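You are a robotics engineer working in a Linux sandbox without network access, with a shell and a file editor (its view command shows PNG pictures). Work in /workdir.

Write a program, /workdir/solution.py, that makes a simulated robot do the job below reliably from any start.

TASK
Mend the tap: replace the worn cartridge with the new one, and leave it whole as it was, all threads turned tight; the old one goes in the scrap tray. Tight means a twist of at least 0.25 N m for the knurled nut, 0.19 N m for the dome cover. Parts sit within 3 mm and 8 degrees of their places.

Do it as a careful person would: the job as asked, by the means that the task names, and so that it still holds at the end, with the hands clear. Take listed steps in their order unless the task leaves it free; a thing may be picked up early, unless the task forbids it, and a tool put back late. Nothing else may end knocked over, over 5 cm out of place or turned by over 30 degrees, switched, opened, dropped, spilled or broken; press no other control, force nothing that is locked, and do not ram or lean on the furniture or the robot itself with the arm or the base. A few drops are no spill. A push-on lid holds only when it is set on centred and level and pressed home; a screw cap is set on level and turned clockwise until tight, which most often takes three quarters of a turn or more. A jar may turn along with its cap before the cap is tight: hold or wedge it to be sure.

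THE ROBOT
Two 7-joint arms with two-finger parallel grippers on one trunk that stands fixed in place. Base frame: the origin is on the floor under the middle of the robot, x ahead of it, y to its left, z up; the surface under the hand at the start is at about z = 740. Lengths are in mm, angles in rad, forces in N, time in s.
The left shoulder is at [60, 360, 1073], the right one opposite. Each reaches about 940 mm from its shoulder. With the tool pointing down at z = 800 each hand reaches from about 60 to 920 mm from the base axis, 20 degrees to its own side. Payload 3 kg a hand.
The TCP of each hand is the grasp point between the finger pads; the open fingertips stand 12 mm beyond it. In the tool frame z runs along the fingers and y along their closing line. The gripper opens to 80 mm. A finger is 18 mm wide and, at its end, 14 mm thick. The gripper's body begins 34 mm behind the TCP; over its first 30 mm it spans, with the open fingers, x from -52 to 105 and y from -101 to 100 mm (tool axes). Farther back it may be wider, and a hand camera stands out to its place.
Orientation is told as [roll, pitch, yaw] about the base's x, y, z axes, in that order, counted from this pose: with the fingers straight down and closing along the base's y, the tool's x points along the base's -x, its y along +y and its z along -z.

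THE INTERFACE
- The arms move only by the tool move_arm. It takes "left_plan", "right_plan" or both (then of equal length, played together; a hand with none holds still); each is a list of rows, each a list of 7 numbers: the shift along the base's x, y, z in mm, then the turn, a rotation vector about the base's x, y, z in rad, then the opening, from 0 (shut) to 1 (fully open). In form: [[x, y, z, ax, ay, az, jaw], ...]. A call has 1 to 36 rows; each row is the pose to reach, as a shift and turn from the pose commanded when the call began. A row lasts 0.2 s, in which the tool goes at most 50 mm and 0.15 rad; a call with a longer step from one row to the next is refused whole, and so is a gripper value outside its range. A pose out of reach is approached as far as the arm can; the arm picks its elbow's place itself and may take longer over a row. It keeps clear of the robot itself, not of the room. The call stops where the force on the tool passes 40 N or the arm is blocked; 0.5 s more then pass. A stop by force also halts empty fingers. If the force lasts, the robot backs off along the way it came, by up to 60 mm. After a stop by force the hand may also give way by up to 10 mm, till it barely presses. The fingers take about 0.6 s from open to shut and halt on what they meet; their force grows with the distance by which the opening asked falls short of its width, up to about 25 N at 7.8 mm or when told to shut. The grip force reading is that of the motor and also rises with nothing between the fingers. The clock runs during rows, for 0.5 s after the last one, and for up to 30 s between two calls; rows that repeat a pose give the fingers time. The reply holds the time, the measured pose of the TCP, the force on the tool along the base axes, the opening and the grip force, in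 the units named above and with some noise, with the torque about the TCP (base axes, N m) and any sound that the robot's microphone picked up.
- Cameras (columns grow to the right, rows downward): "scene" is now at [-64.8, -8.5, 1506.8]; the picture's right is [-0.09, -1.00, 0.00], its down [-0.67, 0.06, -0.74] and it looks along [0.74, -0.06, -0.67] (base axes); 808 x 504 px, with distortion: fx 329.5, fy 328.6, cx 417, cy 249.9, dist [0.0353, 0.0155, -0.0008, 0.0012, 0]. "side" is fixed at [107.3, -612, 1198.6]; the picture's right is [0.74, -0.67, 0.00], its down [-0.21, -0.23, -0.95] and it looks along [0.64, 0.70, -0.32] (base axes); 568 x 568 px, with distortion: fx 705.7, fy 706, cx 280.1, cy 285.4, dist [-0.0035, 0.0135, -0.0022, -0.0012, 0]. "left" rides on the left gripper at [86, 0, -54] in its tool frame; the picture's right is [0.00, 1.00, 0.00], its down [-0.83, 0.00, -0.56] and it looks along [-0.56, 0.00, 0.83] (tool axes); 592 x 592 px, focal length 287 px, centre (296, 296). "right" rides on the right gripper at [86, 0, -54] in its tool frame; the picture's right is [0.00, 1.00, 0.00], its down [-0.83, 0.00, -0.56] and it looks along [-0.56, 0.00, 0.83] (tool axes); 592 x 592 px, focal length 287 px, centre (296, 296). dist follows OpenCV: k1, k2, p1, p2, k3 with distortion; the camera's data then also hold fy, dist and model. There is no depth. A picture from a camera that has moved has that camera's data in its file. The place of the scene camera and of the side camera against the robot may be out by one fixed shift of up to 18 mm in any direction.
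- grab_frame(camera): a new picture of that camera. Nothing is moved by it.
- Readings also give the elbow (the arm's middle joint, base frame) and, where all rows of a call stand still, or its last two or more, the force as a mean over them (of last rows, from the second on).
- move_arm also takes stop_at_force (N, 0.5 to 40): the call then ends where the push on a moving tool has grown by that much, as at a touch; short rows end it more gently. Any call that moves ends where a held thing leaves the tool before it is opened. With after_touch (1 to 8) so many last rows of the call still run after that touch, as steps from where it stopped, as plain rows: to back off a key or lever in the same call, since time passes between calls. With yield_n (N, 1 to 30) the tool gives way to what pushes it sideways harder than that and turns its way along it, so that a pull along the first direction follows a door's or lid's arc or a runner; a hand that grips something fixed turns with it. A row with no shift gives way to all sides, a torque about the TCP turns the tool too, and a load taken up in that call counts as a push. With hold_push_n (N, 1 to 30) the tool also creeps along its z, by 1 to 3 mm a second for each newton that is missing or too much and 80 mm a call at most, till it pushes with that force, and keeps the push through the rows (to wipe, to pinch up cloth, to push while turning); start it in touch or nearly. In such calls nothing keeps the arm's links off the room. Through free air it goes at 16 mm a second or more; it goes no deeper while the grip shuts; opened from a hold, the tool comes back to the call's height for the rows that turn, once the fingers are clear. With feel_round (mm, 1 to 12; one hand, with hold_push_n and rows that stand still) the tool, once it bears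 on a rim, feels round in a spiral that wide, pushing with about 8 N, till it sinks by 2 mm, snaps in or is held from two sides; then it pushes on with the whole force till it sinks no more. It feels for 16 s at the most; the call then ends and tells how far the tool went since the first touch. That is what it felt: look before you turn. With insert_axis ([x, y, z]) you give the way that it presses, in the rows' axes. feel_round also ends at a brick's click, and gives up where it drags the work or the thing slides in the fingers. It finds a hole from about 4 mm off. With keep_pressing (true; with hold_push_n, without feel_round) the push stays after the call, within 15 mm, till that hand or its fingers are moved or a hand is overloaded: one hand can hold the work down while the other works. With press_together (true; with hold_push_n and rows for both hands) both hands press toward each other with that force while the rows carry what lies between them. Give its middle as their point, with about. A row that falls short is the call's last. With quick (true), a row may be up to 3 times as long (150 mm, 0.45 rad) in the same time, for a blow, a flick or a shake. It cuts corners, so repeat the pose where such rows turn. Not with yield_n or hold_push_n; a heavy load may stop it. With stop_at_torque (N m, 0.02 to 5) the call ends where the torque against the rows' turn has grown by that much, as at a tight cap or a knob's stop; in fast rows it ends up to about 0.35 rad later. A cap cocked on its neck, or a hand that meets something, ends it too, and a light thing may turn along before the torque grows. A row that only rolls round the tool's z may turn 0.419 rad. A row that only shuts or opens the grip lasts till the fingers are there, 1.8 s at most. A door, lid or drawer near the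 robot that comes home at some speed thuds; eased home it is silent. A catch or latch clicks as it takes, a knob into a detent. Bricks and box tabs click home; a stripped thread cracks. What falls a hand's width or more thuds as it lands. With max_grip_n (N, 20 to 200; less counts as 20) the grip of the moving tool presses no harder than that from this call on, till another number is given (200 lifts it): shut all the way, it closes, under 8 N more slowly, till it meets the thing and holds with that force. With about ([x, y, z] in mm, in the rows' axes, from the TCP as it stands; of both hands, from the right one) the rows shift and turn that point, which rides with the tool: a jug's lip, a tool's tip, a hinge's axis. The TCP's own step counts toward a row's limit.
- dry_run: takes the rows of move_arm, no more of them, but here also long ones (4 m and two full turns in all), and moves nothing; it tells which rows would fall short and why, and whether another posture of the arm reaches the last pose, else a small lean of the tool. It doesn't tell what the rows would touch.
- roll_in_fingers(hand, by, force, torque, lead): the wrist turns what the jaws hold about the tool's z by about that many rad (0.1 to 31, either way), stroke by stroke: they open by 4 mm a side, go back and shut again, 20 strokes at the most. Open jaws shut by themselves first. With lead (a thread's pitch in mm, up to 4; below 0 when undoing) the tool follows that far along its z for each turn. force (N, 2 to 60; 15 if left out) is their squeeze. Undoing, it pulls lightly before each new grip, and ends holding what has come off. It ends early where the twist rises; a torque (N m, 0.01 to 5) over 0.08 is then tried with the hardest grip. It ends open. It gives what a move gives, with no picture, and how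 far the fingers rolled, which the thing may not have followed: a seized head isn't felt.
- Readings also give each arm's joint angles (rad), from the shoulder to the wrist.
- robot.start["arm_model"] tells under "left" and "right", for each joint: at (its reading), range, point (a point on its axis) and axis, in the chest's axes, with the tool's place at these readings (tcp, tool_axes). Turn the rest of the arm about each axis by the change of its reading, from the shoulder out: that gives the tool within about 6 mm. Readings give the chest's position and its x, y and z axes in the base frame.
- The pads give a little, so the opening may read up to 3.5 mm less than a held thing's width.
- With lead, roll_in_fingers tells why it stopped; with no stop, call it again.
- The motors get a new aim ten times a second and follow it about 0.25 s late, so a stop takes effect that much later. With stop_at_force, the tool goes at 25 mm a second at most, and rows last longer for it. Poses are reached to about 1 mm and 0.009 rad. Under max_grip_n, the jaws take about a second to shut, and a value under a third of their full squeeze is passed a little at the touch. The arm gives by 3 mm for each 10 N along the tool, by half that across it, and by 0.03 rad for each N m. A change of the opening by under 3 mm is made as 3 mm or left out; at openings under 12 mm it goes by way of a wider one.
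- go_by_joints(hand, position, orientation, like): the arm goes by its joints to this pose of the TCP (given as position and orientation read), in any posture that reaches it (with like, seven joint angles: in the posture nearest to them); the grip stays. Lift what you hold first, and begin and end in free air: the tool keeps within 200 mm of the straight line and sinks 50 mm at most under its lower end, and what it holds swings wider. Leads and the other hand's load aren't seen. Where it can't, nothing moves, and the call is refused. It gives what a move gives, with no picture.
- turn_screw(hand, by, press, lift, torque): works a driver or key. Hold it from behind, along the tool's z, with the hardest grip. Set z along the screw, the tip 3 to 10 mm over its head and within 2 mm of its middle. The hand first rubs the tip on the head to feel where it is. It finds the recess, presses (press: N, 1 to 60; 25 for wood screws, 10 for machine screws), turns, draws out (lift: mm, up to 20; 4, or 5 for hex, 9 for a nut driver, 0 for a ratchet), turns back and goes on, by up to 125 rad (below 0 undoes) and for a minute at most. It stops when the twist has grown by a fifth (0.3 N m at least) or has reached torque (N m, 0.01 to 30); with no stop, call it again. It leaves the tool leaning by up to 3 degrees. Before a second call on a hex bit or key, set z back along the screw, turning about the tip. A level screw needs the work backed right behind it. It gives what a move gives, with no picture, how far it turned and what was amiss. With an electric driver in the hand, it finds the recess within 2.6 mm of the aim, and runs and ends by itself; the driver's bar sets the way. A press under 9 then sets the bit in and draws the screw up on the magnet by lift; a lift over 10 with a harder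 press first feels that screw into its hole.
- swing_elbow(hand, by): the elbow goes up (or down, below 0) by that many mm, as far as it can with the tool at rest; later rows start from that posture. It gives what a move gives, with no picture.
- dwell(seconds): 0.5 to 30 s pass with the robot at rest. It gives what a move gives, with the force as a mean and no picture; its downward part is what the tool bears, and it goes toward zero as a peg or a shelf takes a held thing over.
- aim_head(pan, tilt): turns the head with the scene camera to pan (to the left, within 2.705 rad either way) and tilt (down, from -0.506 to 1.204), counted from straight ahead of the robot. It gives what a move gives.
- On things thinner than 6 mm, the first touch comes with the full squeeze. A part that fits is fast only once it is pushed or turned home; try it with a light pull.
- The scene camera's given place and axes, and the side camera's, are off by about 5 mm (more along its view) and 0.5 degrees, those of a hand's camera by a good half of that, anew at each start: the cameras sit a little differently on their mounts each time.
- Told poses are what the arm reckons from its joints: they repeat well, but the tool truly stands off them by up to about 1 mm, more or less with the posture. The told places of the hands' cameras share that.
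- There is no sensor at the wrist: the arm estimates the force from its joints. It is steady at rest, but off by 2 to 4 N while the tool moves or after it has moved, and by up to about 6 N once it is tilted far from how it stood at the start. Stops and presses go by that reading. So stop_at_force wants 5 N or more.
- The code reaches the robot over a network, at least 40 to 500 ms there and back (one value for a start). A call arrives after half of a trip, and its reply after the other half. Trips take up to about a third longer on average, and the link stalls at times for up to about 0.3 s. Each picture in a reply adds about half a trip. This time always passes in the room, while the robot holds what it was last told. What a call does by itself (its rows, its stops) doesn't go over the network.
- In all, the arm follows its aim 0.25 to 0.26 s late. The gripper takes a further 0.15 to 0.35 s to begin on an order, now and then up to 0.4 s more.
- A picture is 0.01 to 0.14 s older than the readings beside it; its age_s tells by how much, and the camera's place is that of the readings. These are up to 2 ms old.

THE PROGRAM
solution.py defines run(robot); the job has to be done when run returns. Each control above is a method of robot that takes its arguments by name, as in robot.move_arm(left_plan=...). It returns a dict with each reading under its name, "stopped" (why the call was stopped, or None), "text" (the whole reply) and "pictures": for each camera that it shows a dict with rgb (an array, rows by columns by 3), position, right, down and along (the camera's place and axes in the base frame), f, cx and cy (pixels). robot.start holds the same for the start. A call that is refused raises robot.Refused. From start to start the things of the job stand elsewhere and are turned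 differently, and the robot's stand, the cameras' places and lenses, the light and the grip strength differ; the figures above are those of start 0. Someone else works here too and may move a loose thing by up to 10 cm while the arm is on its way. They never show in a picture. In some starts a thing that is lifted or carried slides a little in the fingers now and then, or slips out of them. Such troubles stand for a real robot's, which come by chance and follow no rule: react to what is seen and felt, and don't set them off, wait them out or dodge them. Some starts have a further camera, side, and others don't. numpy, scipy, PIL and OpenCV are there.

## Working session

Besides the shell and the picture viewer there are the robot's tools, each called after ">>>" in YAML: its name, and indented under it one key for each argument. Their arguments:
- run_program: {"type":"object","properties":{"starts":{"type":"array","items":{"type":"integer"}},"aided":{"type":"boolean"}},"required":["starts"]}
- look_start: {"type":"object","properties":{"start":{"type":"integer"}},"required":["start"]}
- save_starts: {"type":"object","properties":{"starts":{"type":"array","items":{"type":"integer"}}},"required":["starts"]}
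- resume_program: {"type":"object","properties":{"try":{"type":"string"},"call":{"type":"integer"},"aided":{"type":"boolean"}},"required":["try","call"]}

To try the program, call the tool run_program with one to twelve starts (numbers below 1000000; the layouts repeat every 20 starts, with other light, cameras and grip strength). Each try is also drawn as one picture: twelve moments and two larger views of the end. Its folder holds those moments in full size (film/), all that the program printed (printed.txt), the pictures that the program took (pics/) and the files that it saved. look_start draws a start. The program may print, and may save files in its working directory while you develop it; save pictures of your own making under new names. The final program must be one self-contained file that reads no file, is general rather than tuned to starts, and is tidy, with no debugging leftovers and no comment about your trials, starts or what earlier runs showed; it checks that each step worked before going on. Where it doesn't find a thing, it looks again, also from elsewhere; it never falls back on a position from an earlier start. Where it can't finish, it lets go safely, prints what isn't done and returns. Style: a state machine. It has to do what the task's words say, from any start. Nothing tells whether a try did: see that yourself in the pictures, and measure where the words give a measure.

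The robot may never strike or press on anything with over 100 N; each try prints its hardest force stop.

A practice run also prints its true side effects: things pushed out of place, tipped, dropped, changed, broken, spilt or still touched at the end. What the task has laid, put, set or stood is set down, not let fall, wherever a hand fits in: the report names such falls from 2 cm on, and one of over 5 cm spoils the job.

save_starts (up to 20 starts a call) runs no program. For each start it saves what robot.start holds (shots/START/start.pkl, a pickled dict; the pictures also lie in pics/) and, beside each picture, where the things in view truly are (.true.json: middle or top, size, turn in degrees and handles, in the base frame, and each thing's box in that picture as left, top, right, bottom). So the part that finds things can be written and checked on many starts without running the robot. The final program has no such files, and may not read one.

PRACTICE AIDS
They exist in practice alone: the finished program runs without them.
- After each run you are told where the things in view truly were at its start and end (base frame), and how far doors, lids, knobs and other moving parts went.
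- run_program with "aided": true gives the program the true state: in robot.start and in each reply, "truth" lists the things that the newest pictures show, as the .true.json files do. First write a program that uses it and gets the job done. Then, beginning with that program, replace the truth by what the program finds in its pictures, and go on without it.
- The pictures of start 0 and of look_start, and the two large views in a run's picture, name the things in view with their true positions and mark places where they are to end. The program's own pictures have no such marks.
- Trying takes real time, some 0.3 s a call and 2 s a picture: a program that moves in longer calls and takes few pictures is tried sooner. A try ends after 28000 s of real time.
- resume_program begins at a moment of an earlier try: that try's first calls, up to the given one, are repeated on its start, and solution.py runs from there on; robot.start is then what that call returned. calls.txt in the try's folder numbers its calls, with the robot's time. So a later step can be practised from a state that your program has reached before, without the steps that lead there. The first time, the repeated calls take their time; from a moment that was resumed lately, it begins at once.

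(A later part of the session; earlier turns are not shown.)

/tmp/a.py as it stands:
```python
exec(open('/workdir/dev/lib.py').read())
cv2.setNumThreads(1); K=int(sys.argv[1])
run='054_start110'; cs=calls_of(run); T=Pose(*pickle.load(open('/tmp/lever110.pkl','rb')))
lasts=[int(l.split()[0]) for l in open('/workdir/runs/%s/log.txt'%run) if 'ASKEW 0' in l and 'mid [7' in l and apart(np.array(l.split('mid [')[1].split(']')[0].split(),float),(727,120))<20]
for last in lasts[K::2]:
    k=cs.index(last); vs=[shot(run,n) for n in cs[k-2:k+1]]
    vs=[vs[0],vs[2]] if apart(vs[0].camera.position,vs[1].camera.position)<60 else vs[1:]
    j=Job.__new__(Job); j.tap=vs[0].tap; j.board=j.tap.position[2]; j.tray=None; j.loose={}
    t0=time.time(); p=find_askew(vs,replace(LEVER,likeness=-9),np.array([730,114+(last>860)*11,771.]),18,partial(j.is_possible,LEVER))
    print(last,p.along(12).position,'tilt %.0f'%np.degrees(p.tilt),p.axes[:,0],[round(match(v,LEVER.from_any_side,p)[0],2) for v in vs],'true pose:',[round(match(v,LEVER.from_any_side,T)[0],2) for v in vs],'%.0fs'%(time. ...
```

```bash
cd /workdir && sed -n 421,820p src/p4_job.py
```

```text
                view = self.look_down(point, 20, 20)
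            if view.made_of('beige', patch).mean() > 0.97:
                return point
        raise Trouble('there is no free place on the board')

    # ---- states: getting to know the place

    def find_tap(self):
        for view in self.first_views():
            centre = np.array([600.0, 0.0, self.board])
            view.tint -= view.usual_tint(centre + lattice(span(200, 10), span(450, 10)))
            guess = find_tap(view, self.stack, centre, 380)
            if guess is None or guess[0][0] < 0.3:
                continue
            self.use(self.nearest_arm(guess[1].position))
            self.travel(at_height(guess[1].position, self.board + 310), 0.0, FULL_OPENING)
            found = find_tap(self.white_balanced(guess[1].position), self.stack, guess[1].position, 150)
            if found and found[0][0] > 0.45:
                self.tap = found[1]
                return State.MEASURE
        raise Trouble('the tap is not to be found')

    def first_views(self):
        """Views to search for the tap in: from where the cameras are, then from over the table."""
        for arm in self.arms:
            yield arm.look()
        yield View(self.robot.grab_frame(camera='scene')['pictures']['scene'], False)
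        for point in lattice((620, 480), (150, -150, 400, -400), (self.board + 380,)):
            self.use(self.nearest_arm(point))
            self.travel(point, 0.0, FULL_OPENING)
            yield self.arm.look()

    def views_round_tap(self):
        """Views of the tap from all round, and its rough pose."""
        arm = self.arm
        middle = arm.easy_yaw(self.tap.position)
        self.look_down(self.tap.position, 0, 110, yaw=middle)
        views = [self.white_balanced(self.tap.position)]
        found = find_tap(views[0], self.stack, self.tap.position, 120)
        if not found or found[0][0] < 0.4:
            raise Trouble('the tap does not look as it should')
        over = at_height(found[1].position, self.board + 230)
        over += max(0.0, arm.stretch(over) - 720) * unit(at_height(arm.shoulder - over, 0))
        for yaw in middle + np.array([1.8, 0.6, -0.6, -1.8]):
            self.travel(over + 40 * heading(yaw), yaw)
            views.append(arm.look())
        return views, Pose(at_height(found[1].position, self.board), found[1].axes)

    def fit_camera(self, views, rough, height_spread):
        """Find how the working arm's camera sits on its hand, and the tap's pose with it."""
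        shape = tap_shape(self.stack)
        mount, pose = calibrate(views, shape, rough, height_spread)
        if np.median([match(view, shape, pose)[0] for view in views]) < 0.5:
            raise Trouble('the views of the tap do not agree')
        self.arm.mount, self.arm.calibrated, self.tap = mount, True, pose

    def measure(self):
        """Calibrate the camera on the tap, and feel how high the board is."""
        views, rough = self.views_round_tap()
        self.fit_camera(views, rough, 10)
        self.board = self.tap.position[2]
        spot = self.free_spot([self.arm]) + FINGERTIP * UP
        stance = self.best_stance([(0, Stance(spot, yaw)) for yaw in span(np.pi, 0.2)], 0, self.board)
        if stance is None:
            raise Trouble('there is no room to feel for the board')
        self.hover(stance, 14, opening=0)
        if not self.feel_down(spot - 12 * UP, 1.0, 6):
            raise Trouble('the board is not where it seemed to be')
        self.board = self.arm.pose.position[2] - FINGERTIP
        self.arm.shift(30, opening=FULL_OPENING)
        self.fit_camera(views, Pose(at_height(self.tap.position, self.board), self.tap.axes), 0.3)
        self.measured = True
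        return State.FIND_KIT

    def find_kit(self):
        self.locate(NEW)
        self.locate_tray()
        return State.CHOOSE

    def choose(self):
        """Decide which part is next."""
        if self.astray:
            return State.CHECK_PLACE
        if WORN in self.stack:
            self.part = self.stack[-1]
            return State.TAKE_OFF
        if self.stack and self.stack[-1] not in self.fastened:
            self.part = self.stack[-1]
            return State.FASTEN
        if not self.scrapped or len(self.stack) < len(MENDED):
            self.part = MENDED[len(self.stack)] if self.scrapped else WORN
            return State.PICK_UP
        return State.WITHDRAW

    def stretch_to_goal(self, arm):
        return arm.stretch(self.tray_point(arm) if self.part is WORN else self.tap.position)

    def reaches_goal(self, arm):
        return self.stretch_to_goal(arm) < EASY_REACH

    def choose_arm(self, start):
        """Take the arm for the part at this point.  True if it also reaches where the part is to go."""
        able = [arm for arm in self.arms if self.reaches_goal(arm) and arm.stretch(start) < EASY_REACH]
        self.use(min(able, default=self.nearest_arm(start),
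                     key=lambda arm: max(arm.stretch(start), self.stretch_to_goal(arm)) - 30 * arm.calibrated))
        self.reach_for(start)
        return bool(able)

    def tray_point(self, arm):
        """A place on the tray's floor: its middle, or a little nearer where that is far from this arm."""
        middle = self.tray.position
        nearer = np.clip(arm.stretch(middle) - EASY_REACH + 30, 0, 20)
        return self.ground(middle + nearer * unit(at_height(arm.shoulder - middle, 0)))

    def choose_spot(self, one_arm):
        """Where the part is to be put down: the tray, a place aside, or one for the other arm to go on from."""
        if not one_arm:
            return self.free_spot(self.arms)
        return None if self.part is WORN else self.free_spot([self.arm])

    # ---- holding

    @property
    def foot(self):
        """The middle of the held part's foot."""
        return self.arm.pose.outward(self.held.position)

    @property
    def holds_foot(self):
        """Whether the held part is the wrong way round in the hand."""
        return self.held.tilt > np.pi / 2 + 0.3

    def grip(self, **options):
        """Shut the fingers on the part."""
        self.arm.set_fingers(0, **options)
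        widest = max(self.part.diameters) if self.astray else self.part.width
        if not self.part.width - 4 < self.arm.opening < widest + 3:
            self.let_go()
            raise Trouble(f'the fingers did not close on the {self.part.name}')

    def let_go(self):
        self.arm.set_fingers(max(self.part.width, self.arm.opening) + 12)
        self.held = None

    def check_grip(self):
        if self.arm.opening < min(self.part.diameters) - 5:
            raise Slip(f'the {self.part.name} is no longer in the fingers')

    def look_at_held(self):
        """Measure how the part sits in the fingers; True if it sits well enough to be fitted."""
        self.check_grip()
        pose = find_held(self.arm.look(), self.part, self.arm.pose, self.held)
        if pose is None:
            return False
        self.held = pose
        x, _, z = pose.along(self.part.grip).position
        return pose.tilt < 0.06 and abs(x) < 5 and -5 < z < 2.5

    def lower_round(self, point):
        """Bring the open fingers down round the part, with the TCP to this point."""
        if self.feel_down(point, 4, 10):
            raise Trouble(f'something is in the way of the fingers at the {self.part.name}')

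    def lower_round_seated(self, yaw, higher=0.0):
        """Bring the open fingers down round the part on the tap."""
        part = self.part
        point = self.seat_pose(part).along(part.grip + higher).position
        top = self.board + max(seated.seat + seated.height for seated in self.stack)
        self.hover(Stance(point, yaw), top + FINGERTIP + 6 - point[2], part.width + 16)
        self.lower_round(point)

    def lever_yaw(self):
        """A yaw at which the fingers take the hub of the lever on the tap, clear of its handle."""
        return self.arm.wrist_yaw(self.tap.yaw + 0.7 * self.arm.outer_side, self.tap.position)

    def lift(self, pose):
        """Lift the gripped part from this pose till it is clear.  If it sticks, it is left there."""
        arm, part, start = self.arm, self.part, self.arm.aim.position
        self.held, self.astray = pose.seen_from(arm.pose), True
        rise = 12.0
        if apart(pose.position, self.tap.position) < 45:
            top = self.board + max([COLLAR_HEIGHT] + [below.seat + below.height for below in self.stack])
            rise = max(rise, top + 6 - pose.outward(part.shape.cloud)[:, 2].min())
        if all(arm.move(start + rise * UP, step=5, stop_at_force=11) for _ in range(3)):
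            self.feel_down(start, 2, 8)
            self.let_go()
            self.loose[part] = pose
            raise Trouble(f'the {part.name} sticks')
        self.loose.pop(part, None)

    # ---- states: taking the tap apart

    def take_off(self):
        part = self.part
        self.spot = self.choose_spot(self.choose_arm(self.tap.position))
        arm = self.arm
        if part is LEVER:
            yaw = self.lever_yaw()
        else:
            yaw = arm.easy_yaw(self.tap.position) - (STROKE / 2 if part.turns else arm.wrist_middle)
        self.look_at_tap(yaw)
        self.lower_round_seated(yaw, 0.0 if part in self.tight else PITCH * part.turns + self.proud)
        self.fastened.discard(part)
        if part is LEVER:
            arm.go(lean=-0.35)
            with self.block_held_down():
                self.pull_off()
        elif part.turns:
            self.unscrew()
        else:
            self.grip(max_grip_n=200)
        self.stack.pop()
        self.proud = 0.0
        self.lift(Pose(arm.pose.position - part.grip * UP, self.tap.axes))
        self.look_at_held()
        return State.PUT_DOWN

    @contextmanager
    def block_held_down(self):
        """Meanwhile the other hand presses on a corner of the block, if it reaches there."""
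        helper, = (arm for arm in self.arms if arm is not self.arm)
        side = -helper.outer_side
        corner = self.tap.outward([70, 85 * side, BLOCK_HEIGHT + FINGERTIP])
        outward = 150 * side * self.tap.axes[:, 1]
        yaw = helper.wrist_yaw(self.tap.yaw - side * np.pi / 2, corner)
        way = [corner + outward + 130 * UP, corner + outward + 45 * UP, corner + 45 * UP, corner + 4 * UP]
        if not helper.can_reach(Stance(corner, yaw), way[2][2]):
            yield
            return
        come = []
        try:
            for point in way:
                come.append(point)
                helper.go(point, yaw, opening=0)
            helper.move(corner - 8 * UP, step=1.2)
            yield
        finally:
            for point in come[-2::-1]:
                helper.move(point)
            helper.move(self.rest_place(helper), 0.0, opening=FULL_OPENING)

    def pull_off(self):
        """Pull the lever straight up, harder step by step, till it lets go of the stem."""
        arm = self.arm
        self.grip(max_grip_n=200)
        height, force = arm.pose.position[2], arm.push
        arm.listen()
        for _ in range(8):
            arm.shift(2.5, step=1.5)
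            if arm.heard('pop') or (arm.pose.position[2] > height + 5 and arm.push > force - 5):
                return
            if arm.pose.position[2] > height + 5:
                break
        arm.move(at_height(arm.aim.position, height), step=1.5)
        self.let_go()
        raise Trouble('the lever does not come off')

    def unscrew(self):
        """Turn the part left stroke by stroke, pulling lightly, till it comes off its thread."""
        arm, part = self.arm, self.part
        lowest = self.seat_pose(part).along(part.grip).position
        first_yaw, climb = arm.yaw, PITCH * STROKE / (2 * np.pi)
        for _ in range(3 * part.turns + 6):
            self.grip(max_grip_n=200)
            start, height = arm.aim.position, arm.pose.position[2]
            if part in self.tight:
                self.tight.discard(part)
                arm.shift(climb, yaw=first_yaw + STROKE, turn=0.2)
            else:
                arm.shift(3.0)
                stopped = arm.shift(climb, yaw=first_yaw + STROKE, turn=0.4, stop_at_torque=0.5)
                if stopped or arm.pose.position[2] > height + 2.0:
                    if not arm.shift(6, step=2, stop_at_force=8) and arm.pose.position[2] > height + 6:
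                        return
            risen = start[2] - lowest[2] + climb * (arm.yaw - first_yaw) / STROKE
            arm.move(lowest + min(risen, PITCH * part.turns) * UP)
            self.let_go()
            arm.move(yaw=first_yaw, turn=0.4)
        raise Trouble(f'the {part.name} does not come off its thread')

    # ---- states: moving loose parts

    def touch_point(self, ground, axes):
        """Where the TCP is when a hand with these axes has the held part standing on this point."""
        part = Pose(np.zeros(3), axes).times(self.held)
        lowest = part.outward(self.part.whole.cloud)[:, 2].min()
        return ground - at_height(part.along(self.part.waist).position, lowest)

    def landings(self, ground):
        """(cost, stance) of the ways to set the held part down here: the squarer on one end, the better."""
        axis = self.held.axes[:, 2] * (-1 if self.holds_foot else 1)
        pitch = np.arctan2(axis[0], axis[2])
        most = np.clip(-pitch, -MOST_LEAN, MOST_LEAN)
        taken, load = cKDTree(self.obstacles(self.part)[:, :2]), self.held.outward(self.part.whole.cloud)
        for lean in np.linspace(0, most, 1 + round(abs(most) / 0.05)):
            for yaw in span(np.pi, 0.2):
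                axes = hand_axes(yaw, lean)
                point = self.touch_point(ground, axes)
                room = taken.query(Pose(point, axes).outward(load)[:, :2])[0].min()
                if room > 10 and (lean == 0 or point[2] - ground[2] > hand_depth(axes, 0) + 0.5):
                    yield 300 * abs(lean + pitch) - min(room, 50), Stance(point, yaw, lean)

    def put_down(self):
        arm, part = self.arm, self.part
        if self.spot is None:
            self.locate_tray()
        ground = self.tray_point(arm) if self.spot is None else self.spot
        stance = self.best_stance(self.landings(ground), part.width + 12, ground[2])
        if stance is None:
            raise Trouble(f'there is no room to put the {part.name} down')
        self.hover(stance, 45)
        self.look_at_held()
        touch = self.touch_point(ground, arm.aim.axes)
        arm.go(at_height(touch, arm.aim.position[2]))
        if not self.feel_down(touch + 6 * UP, 3, 8):
            self.feel_down(touch - 8 * UP, 1.2, 6)
        self.check_grip()
        if arm.pose.position[2] > touch[2] + 8:
            raise Trouble(f'something is in the way under the {part.name}')
        self.loose[part], self.retakes = arm.pose.times(self.held), 0
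        self.let_go()
        self.rise()
        return State.CHECK_PLACE

    def check_place(self):
        """See where a part has come to rest that was put down or has slipped."""
        part = self.part
        if part is WORN and apart(self.loose[part].position, self.tray.position) < 150:
            self.locate_tray()
        pose = self.locate(part)
        middle = pose.along(part.waist).position
        if self.is_seated(part, pose):
            del self.loose[part]
            self.stack.append(part)
            self.proud = pose.position[2] - self.seat_pose(part).position[2] - PITCH * part.turns
        elif part is WORN and self.in_tray(middle) and middle[2] < self.board + 55:
            if self.retakes:
                self.retakes -= 1
                return State.PICK_UP
            self.scrapped = True
        elif not self.stands_on_board(pose):
            return State.PICK_UP
        self.astray = False
        return State.CHOOSE

    def grips(self, pose, opening, floor):
        """(cost, stance) of the ways to take a part across its waist: the more along its axis, the better."""
        part = self.part
        level = np.arctan2(pose.axes[2, 1], pose.axes[2, 0])
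        for spin, angle, _ in lattice(level + span(np.pi, np.pi / 16)[1:], span(np.pi, np.pi / 22)[1:]):
            axes, from_foot = pose.axes @ turned(spin) @ pitched(angle), abs(angle) > np.pi / 2
            if axes[2, 2] < np.cos(MOST_LEAN + 0.02):
                continue
            point = pose.along(2 * part.waist - part.grip if from_foot else part.grip).position
            point += 3 * abs(np.sin(angle)) * axes[:, 2]
            point[2] = max(point[2], floor + hand_depth(axes, opening) + 1.4)
            if (np.linalg.norm(point - pose.along(part.waist).position) < 12.5
                    and self.clear_of_handle(Pose(point, axes).seen_from(pose))):
                off_axis = np.pi - abs(angle) + 0.4 if from_foot else abs(angle)
                yield 100 * off_axis + 60 * abs(axes[2, 1]), Stance.of(Pose(point, axes))

    def clear_of_handle(self, hand):
        """Whether the fingers can shut at this pose in the part's frame without meeting a handle."""
        return self.part is not LEVER or clearance(HANDLE, hand, LEVER.width) > 2

    def fitting_grips(self, pose):
        """The upright grips on a standing part from which the wrist can turn it the right way for the tap."""
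        point, easy = pose.along(self.part.grip).position, self.arm.easy_yaw(self.tap.position)
        for turn in span(0.6, 0.3) if self.part is LEVER else span(np.pi, 0.2):
            if not self.part.key:
                yield 0, Stance(point, turn)
            elif abs(wrapped(self.tap.yaw + turn - easy)) < self.arm.wrist_play - 0.1:
                # With the camera over the tap, the part should hang beside it or in front of it.
                yield 20 * max(0, -np.cos(turn)), Stance(point, pose.yaw + turn)

    def floor_and_top(self, pose):
        """The heights between which the part lies at this pose."""
        heights = pose.outward(self.part.whole.cloud)[:, 2]
        return max(heights.min(), self.ground(pose.along(self.part.waist).position)[2]), heights.max()

    def pick_up(self):
        """Take a loose part: to fit it if it can go straight to the tap, else to put it somewhere better."""
        part = self.part
        pose = self.loose[part] if self.astray else self.locate(part)
        finder, opening, stance = self.arm, part.width + 20, None
        one_arm = self.choose_arm(pose.position)
        if self.arm is not finder:
            pose = self.locate(part)
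        floor, top = self.floor_and_top(pose)
        if one_arm and part is not WORN and not self.astray and self.stands_on_board(pose):
            stance = self.best_stance(self.fitting_grips(pose), opening, self.board)
        to_fit = stance is not None
        self.spot = pose.position if to_fit else self.choose_spot(one_arm)
        stance = stance or self.best_stance(self.grips(pose, opening, floor), opening, floor)
        if stance is None:
            return State.DRAG
        self.hover(stance, top + FINGERTIP + 9 - stance.point[2], opening)
        seen = recheck(self.arm.look(), part.shape_at(pose), pose)
        if seen is None:
            raise Trouble(f'the {part.name} is no longer where it was')
```

```bash
cd /workdir && sed -n 821,1170p src/p4_job.py
```

```text
        moved = at_height(seen.position - pose.position, 0)
        self.arm.go(self.arm.aim.position + moved)
        self.lower_round(stance.point + moved)
        self.grip(max_grip_n=200)
        self.lift(seen)
        if self.look_at_held() and to_fit:
            return State.SEAT
        return State.HAND_OVER if self.holds_foot else State.PUT_DOWN

    def way_to_room(self, middle, floor):
        """The level shift by which a part gets farthest from what stands round it, on a way that is free."""
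        obstacles = self.obstacles(self.part)
        taken = cKDTree(obstacles[obstacles[:, 2] > floor + 2, :2])

        def merit(shift):
            room = taken.query((middle + np.linspace(0, 1, 6)[:, None] * shift)[:, :2])[0]
            return room.sum() - 50 * max(0, room[0] - room.min())

        return max((DRAG_LENGTH * heading(yaw) for yaw in span(np.pi, 0.2)), key=merit)

    def drag_holds(self, pose):
        """(cost, stance) of the ways to draw a part along: the lever by its handle, others by their top."""
        crown = at_height(pose.along(self.part.middle).position, pose.outward(self.part.shape.cloud)[:, 2].max())
        for lean in span(MOST_LEAN, 0.17):
            if self.part is LEVER:
                for x, turn, _ in lattice((55, 85), (0, np.pi)):
                    yield 20 * abs(lean), Stance(pose.outward([x, 0, 15 + 0.155 * x]), pose.yaw + turn, lean)
            else:
                for yaw in span(np.pi, 0.2):
                    tip = hand_axes(yaw, lean) @ [-9 * np.sign(lean), 0, -FINGERTIP]
                    yield 20 * abs(lean), Stance(crown - 4 * UP - tip, yaw, lean)

    def drag(self):
        """Where the fingers cannot get round a part, draw it into the open."""
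        arm, part = self.arm, self.part
        pose, self.astray = self.loose[part], True
        (floor, top), opening = self.floor_and_top(pose), 36 if part is LEVER else 0
        holds = list(self.drag_holds(pose))
        for _, stance in holds:
            stance.point[2] = max(stance.point[2], floor + hand_depth(stance.axes, opening) + 1.4)
        stance = self.best_stance([hold for hold in holds if hold[1].point[2] < top + 10], opening, floor)
        if stance is None:
            raise Trouble(f'there is no room for the hand at the {part.name}')
        self.hover(stance, top + FINGERTIP + 9 - stance.point[2], opening)
        if part is LEVER:
            self.lower_round(stance.point)
            arm.set_fingers(0)
        elif self.feel_down(stance.point - 8 * UP, 1.2, 6):
            arm.shift(-3.0)
        shift = self.way_to_room(pose.along(part.middle).position, floor)
        arm.move(arm.aim.position + shift, step=4, stop_at_force=22)
        arm.set_fingers(opening)
        self.loose[part] = Pose(pose.position + shift, pose.axes)
        self.rise()
        return State.CHECK_PLACE

    def meeting(self, giver, taker):
        """Stances of two hands that face each other, the taker's with its usual grip on the held part."""
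        part, offer = self.part, self.held.inverse()
        fingers = offer.outward(hand_cloud(part.width + 12))
        takes = [Pose(part.grip * UP, turned(spin)) for spin in span(np.pi, np.pi / 12)[1:]]
        middle = min(self.tap.outward(MEETING_PLACES), key=lambda point: abs(point[1]))
        level = Rotation.from_rotvec([-taker.outer_side * np.pi / 2, 0, 0]).as_matrix()
        obstacles, ranked = self.obstacles(part), []
        for take in filter(self.clear_of_handle, takes):
            room = clearance(fingers, take, part.width + 16)
            for roll in span(np.pi, np.pi / 6)[1:] if room > 4 else ():
                poses = [Pose(middle, level @ turned(roll)).times(hand) for hand in (offer, take)]
                if all(clearance(obstacles, pose, FULL_OPENING) > 15 for pose in poses):
                    stances = [Stance.of(pose) for pose in poses]
                    for arm, stance in zip((giver, taker), stances):
                        stance.yaw = arm.wrist_yaw(stance.yaw, middle)
                    ranked.append((sum((stance.yaw + 0.4 * arm.outer_side) ** 2
                                       for arm, stance in zip((giver, taker), stances)) - room / 3, stances))
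        for _, (offered, taken) in sorted(ranked, key=lambda entry: entry[0])[:30]:
            if giver.can_reach(offered, middle[2]) and taker.can_reach(taken, middle[2]):
                return offered, taken
        return None

    def hand_over(self):
        """Turn a part the right way up: the other hand takes it from its top."""
        giver, part = self.arm, self.part
        taker, = (arm for arm in self.arms if arm is not giver)
        self.rise()
        stances = self.meeting(giver, taker)
        if stances is None:
            return State.PUT_DOWN
        offered, taken = stances
        self.travel(offered.point, offered.yaw)
        giver.go(lean=offered.lean, cant=offered.cant)
        self.check_grip()
        taker.go(taken.point + 170 * taken.axes[:, 2], taken.yaw, opening=part.width + 16)
        try:
            taker.go(lean=taken.lean, cant=taken.cant)
            taker.go(taken.point + 45 * taken.axes[:, 2], step=20)
            if all(taker.move(taken.point, step=4, stop_at_force=10) for _ in range(2)):
                raise Trouble(f'the other hand does not get round the {part.name}')
            taker.set_fingers(0, max_grip_n=200)
            if abs(taker.opening - part.width) > 4:
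                taker.set_fingers(part.width + 16)
                raise Trouble(f'the other hand has not got the {part.name}')
            held = giver.pose.times(self.held).seen_from(taker.pose)
            self.let_go()
            self.arm, self.held = taker, held
        finally:
            self.back_off(giver if self.arm is taker else taker)
            self.arm.go(lean=0.0, cant=0.0)
        self.look_at_held()
        self.spot = self.choose_spot(self.reaches_goal(taker))
        return State.PUT_DOWN

    def back_off(self, arm):
        """Draw an empty hand back along its fingers, and take it to its resting place."""
        arm.move(arm.aim.along(60).position, step=8)
        arm.move(arm.aim.along(110).position)
        arm.move(lean=0.0, cant=0.0)
        arm.move(self.rest_place(arm), 0.0)
        arm.untwist()

    # ---- states: putting the tap together

    def fitting_yaw(self):
        arm = self.arm
        if self.part.key:
            return arm.wrist_yaw(self.tap.yaw - self.held.yaw, self.tap.position)
        return arm.easy_yaw(self.tap.position) + STROKE / 2

    def seat(self):
        """Lower the held part into its place on the tap."""
        arm, part = self.arm, self.part
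        entry = self.board + (NEW.seat + NEW.height if self.stack else COLLAR_HEIGHT)
        home = self.board + part.seat + PITCH * part.turns + (1 if part is LEVER else 0)
        for _ in range(3):
            self.look_at_tap(self.fitting_yaw() if part.key else self.tap.yaw + arm.outer_side * np.pi / 2)
            self.travel(self.tap.position, self.fitting_yaw())
            arm.go(at_height(self.tap.position, entry + 8 - self.held.position[2]), step=15)
            if not self.look_at_held():
                raise Trouble(f'the {part.name} has slid in the fingers')
            self.centre_over_tap(entry + 2.5)
            arm.listen()
            if self.sink(home):
                self.stack.append(part)
                self.astray = False
                return State.FASTEN
            arm.move(at_height(arm.aim.position, entry + 8 - self.held.position[2]), step=5)
        raise Trouble(f'the {part.name} does not go into its place')

    def centre_over_tap(self, height):
        arm = self.arm
        yaw = self.fitting_yaw()
        arm.move(at_height(self.tap.position, height) - hand_axes(yaw) @ self.held.position, yaw, step=3)
        for _ in range(3):
            miss = at_height(self.tap.position - self.foot, 0)
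            if np.linalg.norm(miss) < 0.4:
                break
            arm.move(arm.aim.position + 0.5 * miss)

    def sink(self, home):
        """Lower the part till its foot is at this height, feeling for the way where it catches."""
        arm = self.arm
        for attempt in range(4):
            arm.shift(home - 2.5 - self.foot[2], step=1.5, stop_at_force=8)
            self.check_grip()
            if self.foot[2] < home + 1.8:
                return True
            if attempt < 3 and self.is_blocked():
                arm.feel_in(3)
        return False

    def fasten(self):
        part, caught = self.part, True
        if part.turns:
            self.screw_on()
        elif part is LEVER:
            caught = self.press_home()
        else:
            self.let_go()
        self.rise()
        if not (caught and self.sits_home(part)):
            print(f'The {part.name} is not home; it comes off again.')
            return State.TAKE_OFF
        if part is NEW:
            self.straighten()
        self.fastened.add(part)
        self.proud = 0.0
        return State.CHOOSE

    def sits_home(self, part):
        """Whether the part is seen at the height and the yaw of its place."""
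        view = self.look_at_tap()
        wanted = self.seat_pose(part)
        rough = keyed([view], part, wanted) if part is LEVER else wanted
        fitted = refine([view], part.whole, rough, [0.3, 0.3, 3, 0, 0, 0.1 * bool(part.key)])
        (edges, _), seen = best_of((match(view, part.whole, pose), pose) for pose in (wanted, fitted))
        return (edges > 0.35 and abs(seen.position[2] - wanted.position[2]) < (5.5 if part is NEW else 2.0)
                and abs(wrapped(seen.yaw - wanted.yaw)) < 0.09)

    def straighten(self):
        """Turn the seated cartridge to the middle of its play, so that its stem stands square for the lever."""
        arm = self.arm
        for _ in range(3):
            askew = stem_turn(self.look_at_tap(), self.seat_pose(NEW))
            if abs(askew) < STEM_PLAY:
                return
            self.lower_round_seated(arm.yaw)
            self.grip(max_grip_n=200)
            arm.move(yaw=arm.yaw - askew, rest=1)
            self.let_go()

    def released_twist(self):
        """Let go, and tell the twist that the fingers had on the part."""
        holding = self.arm.twist
        self.let_go()
        return holding - self.arm.twist

    def screw_on(self):
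        """Run the part down its thread, then turn it tight."""
        arm, part = self.arm, self.part
        first_yaw = arm.easy_yaw(self.tap.position) + STROKE / 2
        lowest = self.tap.position + (part.seat + part.grip) * UP
        if not self.held:
            self.look_at_tap(first_yaw)
            self.lower_round_seated(first_yaw, 2.0)
            self.grip()
        left, snug, enough = arm.pose.position[2] - lowest[2], False, []
        for _ in range(3 * part.turns + 20):
            if snug:
                twist = self.tighten()
                if twist > TWIST_MARGIN * part.tight:
                    enough.append(twist)
                if twist > END_TWIST or len(enough) == 6:   # weak fingers may slide before that twist
                    print(f'The {part.name} is tight at {max(enough):.2f} N m.')
                    self.tight.add(part)
                    return
                snug = twist > 0.12 or bool(enough)
            else:
                snug = self.run_down()
                left -= PITCH * (first_yaw - arm.yaw) / (2 * np.pi)
            arm.move(lowest + max(left, 0.5) * UP)
            if not snug:
                arm.move(yaw=first_yaw, turn=0.4)
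            self.grip(max_grip_n=200 if snug else 20)
        self.let_go()
        raise Trouble(f'the {part.name} does not get tight')

    def run_down(self):
        """One stroke to the right with a light grip; True if the thread seems to be at its end."""
        arm = self.arm
        arm.shift(-1.5, max_grip_n=20)
        stopped = arm.shift(-PITCH * STROKE / (2 * np.pi), yaw=arm.yaw - STROKE, turn=0.3, stop_at_torque=0.35)
        return self.released_twist() > 0.15 or bool(stopped)

    def tighten(self):
        """Turn on by small steps, pressing down so that the tap stays put.  Returns the twist."""
        arm = self.arm
        arm.shift(-2.0)
        idle = arm.twist
        for _ in range(4):
            arm.move(yaw=arm.yaw - 0.02)
            if arm.twist - idle > END_TWIST:
                break
        return self.released_twist()

    @property
    def snapped(self):
        """Whether the lever was heard to snap on, and not to pop off since."""
        return self.arm.heard('snap', 'pop') == 'snap'

    def press_home(self):
        """Press the lever on till it has snapped and stays under a light pull; True if it does."""
        arm = self.arm
        if self.held:
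            self.let_go()
        for pull in (2.0, 1.5, 1.5, 1.5):
            self.press_lever()
            if self.snapped and self.bears_pull(pull):
                return True
            print('The lever has not caught; it is pressed again.')
            arm.listen()
        return False

    def press_lever(self):
        """Press on the lever's hub with the shut fingertips, harder step by step."""
        arm = self.arm
        top = self.tap.position + (LEVER.seat + 28 + FINGERTIP) * UP
        self.travel(top, arm.yaw, 0)
        arm.go(top + 3 * UP, step=10)
        for _ in range(14):
            if arm.shift(-2, step=1, rest=1) or (self.snapped and arm.push > FIRM_PRESS):
                break
        arm.move(top + 20 * UP, step=4)

    def bears_pull(self, pull):
        """Whether the lever stays on its stem while the hand tries to rise with it by so much."""
        arm = self.arm
        self.lower_round_seated(self.lever_yaw())
        self.grip(max_grip_n=200)
        height = arm.pose.position[2]
        arm.shift(pull, step=1, rest=1)
        risen = arm.pose.position[2] - height
        arm.shift(-pull)
        self.let_go()
        self.rise()
        return risen < 0.5 and self.snapped

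    # ---- states: mishaps and ending

    def free_hand(self):
        """Open the fingers unless they carry a part, and rise."""
        arm = self.arm
        arm.adopt_pose()
        if self.held and self.slipped and self.part not in self.stack:
            self.loose[self.part] = Pose(self.ground(self.foot) + 18 * UP, TOPPLED).along(-self.part.middle)
            self.retakes = 2
        if self.slipped or self.part in self.stack:
            self.held = None
        self.slipped = False
        if not self.held and arm.opening_asked == 0:
            arm.set_fingers(arm.opening + 14)
        self.rise()

    def recover(self):
        self.free_hand()
        if not self.measured:
            return State.FIND_TAP
        if self.held:
            self.spot = self.free_spot([self.arm])
            return State.PUT_DOWN
        return State.CHOOSE if self.tray else State.FIND_KIT

    def give_up(self):
        """Set down what the hand still carries."""
        self.free_hand()
        if self.held:
            ground = next(iter(self.free_spots([self.arm])), self.ground(self.foot))
            self.travel(ground, self.arm.wrist_yaw(self.arm.yaw, ground))
            self.feel_down(self.touch_point(ground, self.arm.aim.axes) - 8 * UP, 2, 8)
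            self.let_go()
        return State.WITHDRAW

    def withdraw(self):
        self.use(self.arm)
        self.travel(self.rest_place(self.arm), 0.0, FULL_OPENING)
        return State.END


def run(robot):
    Job(robot).run()
```

```bash
cd /workdir && cat dev/lib.py dev/ask_lib.py dev/x14.py dev/x5.py; (OMP_NUM_THREADS=1 python /tmp/a.py 0 > /tmp/o0 & OMP_NUM_THREADS=1 python /tmp/a.py 1 > /tmp/o1; wait); cat /tmp/o0 /tmp/o1
```

```text
import glob,pickle,time,json,sys
for _f in sorted(glob.glob('/workdir/src/p[0-9]*.py')): exec(compile(open(_f).read(),_f,'exec'),globals())
np.set_printoptions(precision=2,suppress=True,linewidth=170)
PARTS={'lever':LEVER,'dome':DOME,'nut':NUT,'worn':WORN,'new':NEW}
TN={'lever':'mixer lever','dome':'dome cover','nut':'knurled nut','worn':'worn cartridge','new':'new cartridge','tray':'scrap tray','tap':'old mixer tap'}
def tpose(truth,k):
    t={t['name']:t for t in truth}[TN[k]]; c=np.array(t['centre'],float); a=np.radians(t['yaw']-90)
    c=c-heading(a)*{'lever':39.3,'new':1.5,'worn':1.5,'tap':64}.get(k,0); c[2]=t['foot_top_z'][0]; return Pose(c,turned(a))
def load(f,mount=np.zeros(6),tint=np.zeros(2)):
    d=pickle.load(open(f[:-4]+'.pkl','rb')); v=View(dict(d['pic'],rgb=cv2.imread(f[:-4]+'.png')[:,:,::-1].copy()),True,mount,tint); v.d=d; v.name=f; v.truth=d['truth']
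    v.hand=Pose(np.array(d['pos']),Rotation.from_euler('xyz',d['ori']).as_matrix()); return v
def draw(v,shape,pose,h=150,sc=1.5,txt=''):
    im=cv2.resize(v.rgb,None,fx=sc,fy=sc,interpolation=cv2.INTER_CUBIC)
    E=shape.seen_from(pose.inward(v.camera.position)).edges; U=v.project(pose.outward(E[:,:3]))
    for u in U:
        if np.abs(u).max()<2000: cv2.circle(im,tuple(((u+.5)*sc-.5).round().astype(int)),1,(0,255,0),-1)
    c=np.clip((np.median(U,0)*sc).astype(int),0,int(500*sc)); im=cv2.copyMakeBorder(im,h,h,h,h,0)[c[1]:c[1]+2*h,c[0]:c[0]+2*h].copy()
    cv2.putText(im,txt,(3,12),0,0.4,(255,255,0),1); return im
def sheet(ims,cols,f='/workdir/v/m1.png'):
    ims=list(ims)
    while len(ims)%cols: ims.append(ims[0]*0)
    cv2.imwrite(f,np.vstack([np.hstack(ims[i:i+cols]) for i in range(0,len(ims),cols)])[:,:,::-1])
def diff(p,t): return np.r_[p.position-t.position,np.degrees(wrapped(p.yaw-t.yaw))]
import os
BYNAME={p.name:p for p in (LEVER,DOME,NUT,WORN,NEW)}
def shot(run,call):
    """view of the picture taken at this call of a dev run"""
    run=run if '/' in run else '/workdir/runs/'+run
    m=pickle.load(open('%s/m%03d.pkl'%(run,call),'rb'))
    calls=sorted(int(os.path.basename(f)[1:-4]) for f in glob.glob(run+'/m[0-9]*.pkl'))
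    files=sorted(f for f in glob.glob(run+'/pics/*.png') if not os.path.basename(f).startswith('000_'))
    files.sort(key=lambda f:int(os.path.basename(f).split('_')[0])); f=[files[calls.index(call)+len(files)-len(calls)]]
    pic=json.load(open(f[0][:-4]+'.json')); pic['rgb']=cv2.imread(f[0])[:,:,::-1].copy()
    v=View(pic,m['cam']!='scene',m['mount'] if m['mount'] is not None else np.zeros(6),m['tint'] if m['tint'] is not None else np.zeros(2))
    v.m=m; v.truth=m['truth']; v.file=f[0]; v.stack=[BYNAME[n] for n in m['stack']]; v.tap=m['tap'] and Pose(*m['tap']); v.hand=m['hand'] and Pose(*m['hand']); v.held=m['held'] and Pose(*m['held']); v.part=BYNAME.get(m['part'])
    return v
def calls_of(run): return sorted(int(os.path.basename(f)[1:-4]) for f in glob.glob('/workdir/runs/'+run+'/m[0-9]*.pkl'))
class Rec:
    """pictures of a clean (no hooks) run, with the camera calibrated again"""
    def __init__(s,run):
        s.R='/workdir/runs/%s/pics/'%run; s.n=int(run.split('start')[1]); full=[WORN,NUT,DOME,LEVER]
        s.names=sorted([int(f.split('_')[0]) for f in os.listdir(s.R) if f.endswith('left.png') and not f.startswith('000')])
        pos=[s.pic(n)['position'] for n in s.names[:14]]; k=[i for i in range(2,9) if np.linalg.norm(np.subtract(pos[i],pos[i-1]))<1][0]
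        T={}
        for f in glob.glob('/workdir/shots/%d/pics/*.true.json'%(s.n%20)):
            j=json.load(open(f))
            for t in (j if isinstance(j,list) else j.get('things',j)):
                if 'centre' in t: T[t['name']]=t
        s.truth=list(T.values()); tap=tpose(s.truth,'tap'); tap.position[2]=752.2; s.cal=s.names[k:k+5]
        s.mount=np.zeros(6); s.tint=np.zeros(2); s.tint=s.view(s.cal[0]).usual_tint(tap.position+lattice(np.arange(-200,60,10),span(420,10)))
        s.mount,s.tap=calibrate([s.view(n) for n in s.cal],tap_shape(full),tap,.3)
    def pic(s,n):
        p=json.load(open(s.R+'%03d_left.json'%n)); p['rgb']=cv2.imread(s.R+'%03d_left.png'%n)[:,:,::-1].copy(); return p
    def view(s,n): return View(s.pic(n),True,s.mount,s.tint)
exec(open('/workdir/dev/lib.py').read())
CASES=pickle.load(open('/workdir/dev/ask/cases.pkl','rb')); FITS={}
for k in (0,1): FITS.update(pickle.load(open('/workdir/dev/ask/fit%d.pkl'%k,'rb')))
def whole(part): return part.all_round+part.key if part.key else part.all_round
def items():
    for i in sorted(FITS):
        c=CASES[i]; vs=[shot(c['run'],n) for n in c['calls']]; part=BYNAME[c['part']]; p=Pose(*FITS[i])
        pts=p.outward(np.vstack([part.whole.cloud]+([HANDLE] if part is LEVER else [])))
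        err=np.linalg.norm((pts.max(0)+pts.min(0))/2-c['truth'])
        yield i,c,vs,part,p,err
def surface(part):
    return np.vstack([ring(o,z,16)[:,:3] for _,o,f,t in part.shape.solids[:1] for z in (f+.3*(t-f),f+.7*(t-f))])
# go on after the real slips of 107 / 110
def _exp(job,first):
    P=lambda x,y,a=0.:Pose(np.array([x,y,752.2]),turned(a))
    job.measured=True; job.board=752.2; a=job.arm=job.arms[0]; a.calibrated=True; a.easy_posture=np.array([0.11,-0.202,0.106,2.061,0.023,1.283,0.208]); job.arms[1].easy_posture=np.array([0.164,0.154,0.082,1.768,-0.014,1.222,0.251])
    a.opening_asked=14; job.astray=True; job.retakes=2
    if CASE==107:
        job.tap=P(639.3,194.8,3.1406); job.tray=P(620,-135,np.pi); a.mount=np.array([-.325,2.262,-1.50,-.000615,-.00121,-.00129]); a.board_tint=np.array([.0917,.1054])
        job.stack=[WORN]; job.tight=set(); job.part=NUT; job.loose={NEW:P(502.9,6,-.785),LEVER:P(516,412.6,LY),DOME:P(619,434.5)}; at=[590,370,0.]
    else:
        job.tap=P(641,245,-3.141); job.tray=P(620,-85,np.pi); a.mount=np.array([.005,-1.693,5.457,-.000865,-.000517,-.0043]); a.board_tint=np.array([.1128,.1201])
        job.stack=[WORN,NUT,DOME]; job.part=LEVER; job.loose={NEW:P(529.1,84,2.4086)}; at=[625,235,0.]
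    job.loose[job.part]=Pose(job.ground(np.array(at))+18*UP,TOPPLED).along(-job.part.middle)
    ch=Job.choose
    def choose(s):
        r=ch(s)
        return State.WITHDRAW if STOP and not s.astray else r
    Job.choose=choose
    return State.CHOOSE
EXPERIMENT=_exp; CASE=110; STOP=True; LY=-0.46
# fault injection: drops at random moments of carries
def _exp(job,first):
    rng=np.random.default_rng(int(abs(sum(job.robot.start['left_position']))*1000+abs(sum(job.robot.start['right_position']))*7)+SEED)
    left=Counter({p:1 for p in (LEVER,DOME,NUT,WORN,NEW) if rng.random()<RATE}); busy=[False]
    mv=Arm.move
    def move(arm,to=None,yaw=None,**o):
        if not busy[0] and job.held and arm is job.arm and to is not None and left[job.part]>0 and job.part not in job.stack and 'turn' not in o and np.linalg.norm(to-arm.aim.position)>20 and rng.random()<0.3:
            left[job.part]-=1; busy[0]=True
            try:
                sh=rng.uniform(.3,1); p=arm.aim.position+sh*(to-arm.aim.position)
                mv(arm,p,**{k:v for k,v in o.items() if k in('step','stop_at_force')})
                tilt=np.zeros(2)
                if p[2]>job.board+195 and rng.random()<.6:
                    tilt=rng.normal(0,.35,2).clip(-.45,.45); mv(arm,lean=tilt[0],cant=tilt[1])
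                mv(arm,opening=arm.opening+10,rest=2); job.robot.dwell(seconds=1) if 0 else None
                mv(arm,lean=0.,cant=0.) if tilt.any() else None
                print('INJECT',job.part.name,'at',job.tap.inward(p),'tilt',np.round(tilt,2).tolist())
            finally: busy[0]=False
            raise Slip('injected')
        return mv(arm,to,yaw,**o)
    Arm.move=move
    return first
EXPERIMENT=_exp; SEED=3; RATE=0.45
30 [725.22 116.29 773.05] tilt 89 [ 0.21  0.96 -0.17] [0.5, 0.61] true pose: [0.51, 0.57] 20s
338 [729.08 117.06 770.98] tilt 84 [-0.16 -0.98 -0.14] [0.43, 0.46] true pose: [0.48, 0.55] 14s
660 [725.07 116.37 772.85] tilt 88 [ 0.21  0.97 -0.14] [0.54, 0.61] true pose: [0.53, 0.59] 15s
838 [729.1  114.96 770.01] tilt 100 [ 0.3   0.92 -0.24] [0.47, 0.61] true pose: [0.46, 0.57] 18s
878 [733.01 129.4  764.06] tilt 84 [-0.18 -0.97 -0.14] [0.51, 0.6] true pose: [0.31, 0.32] 15s
903 [728.15 127.91 771.9 ] tilt 90 [ 0.16  0.97 -0.16] [0.43, 0.56] true pose: [0.32, 0.31] 13s
928 [727.41 127.45 772.75] tilt 88 [ 0.17  0.97 -0.15] [0.51, 0.57] true pose: [0.28, 0.31] 13s
181 [725.41 115.69 773.32] tilt 90 [ 0.22  0.95 -0.22] [0.52, 0.53] true pose: [0.5, 0.55] 18s
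516 [725.45 116.49 772.46] tilt 89 [ 0.21  0.96 -0.16] [0.48, 0.57] true pose: [0.46, 0.55] 16s
818 [732.57 116.8  764.7 ] tilt 107 [0.11 0.94 0.33] [0.56, 0.47] true pose: [0.47, 0.52] 15s
851 [725.11 116.19 773.15] tilt 89 [ 0.21  0.97 -0.15] [0.53, 0.6] true pose: [0.51, 0.55] 13s
890 [728.11 127.88 772.45] tilt 90 [ 0.16  0.98 -0.15] [0.42, 0.58] true pose: [0.32, 0.34] 14s
916 [735.14 128.49 765.37] tilt 105 [0.13 0.98 0.14] [0.52, 0.56] true pose: [0.27, 0.32] 13s
940 [734.04 128.28 765.67] tilt 103 [0.14 0.98 0.16] [0.51, 0.61] true pose: [0.26, 0.29] 13s
```

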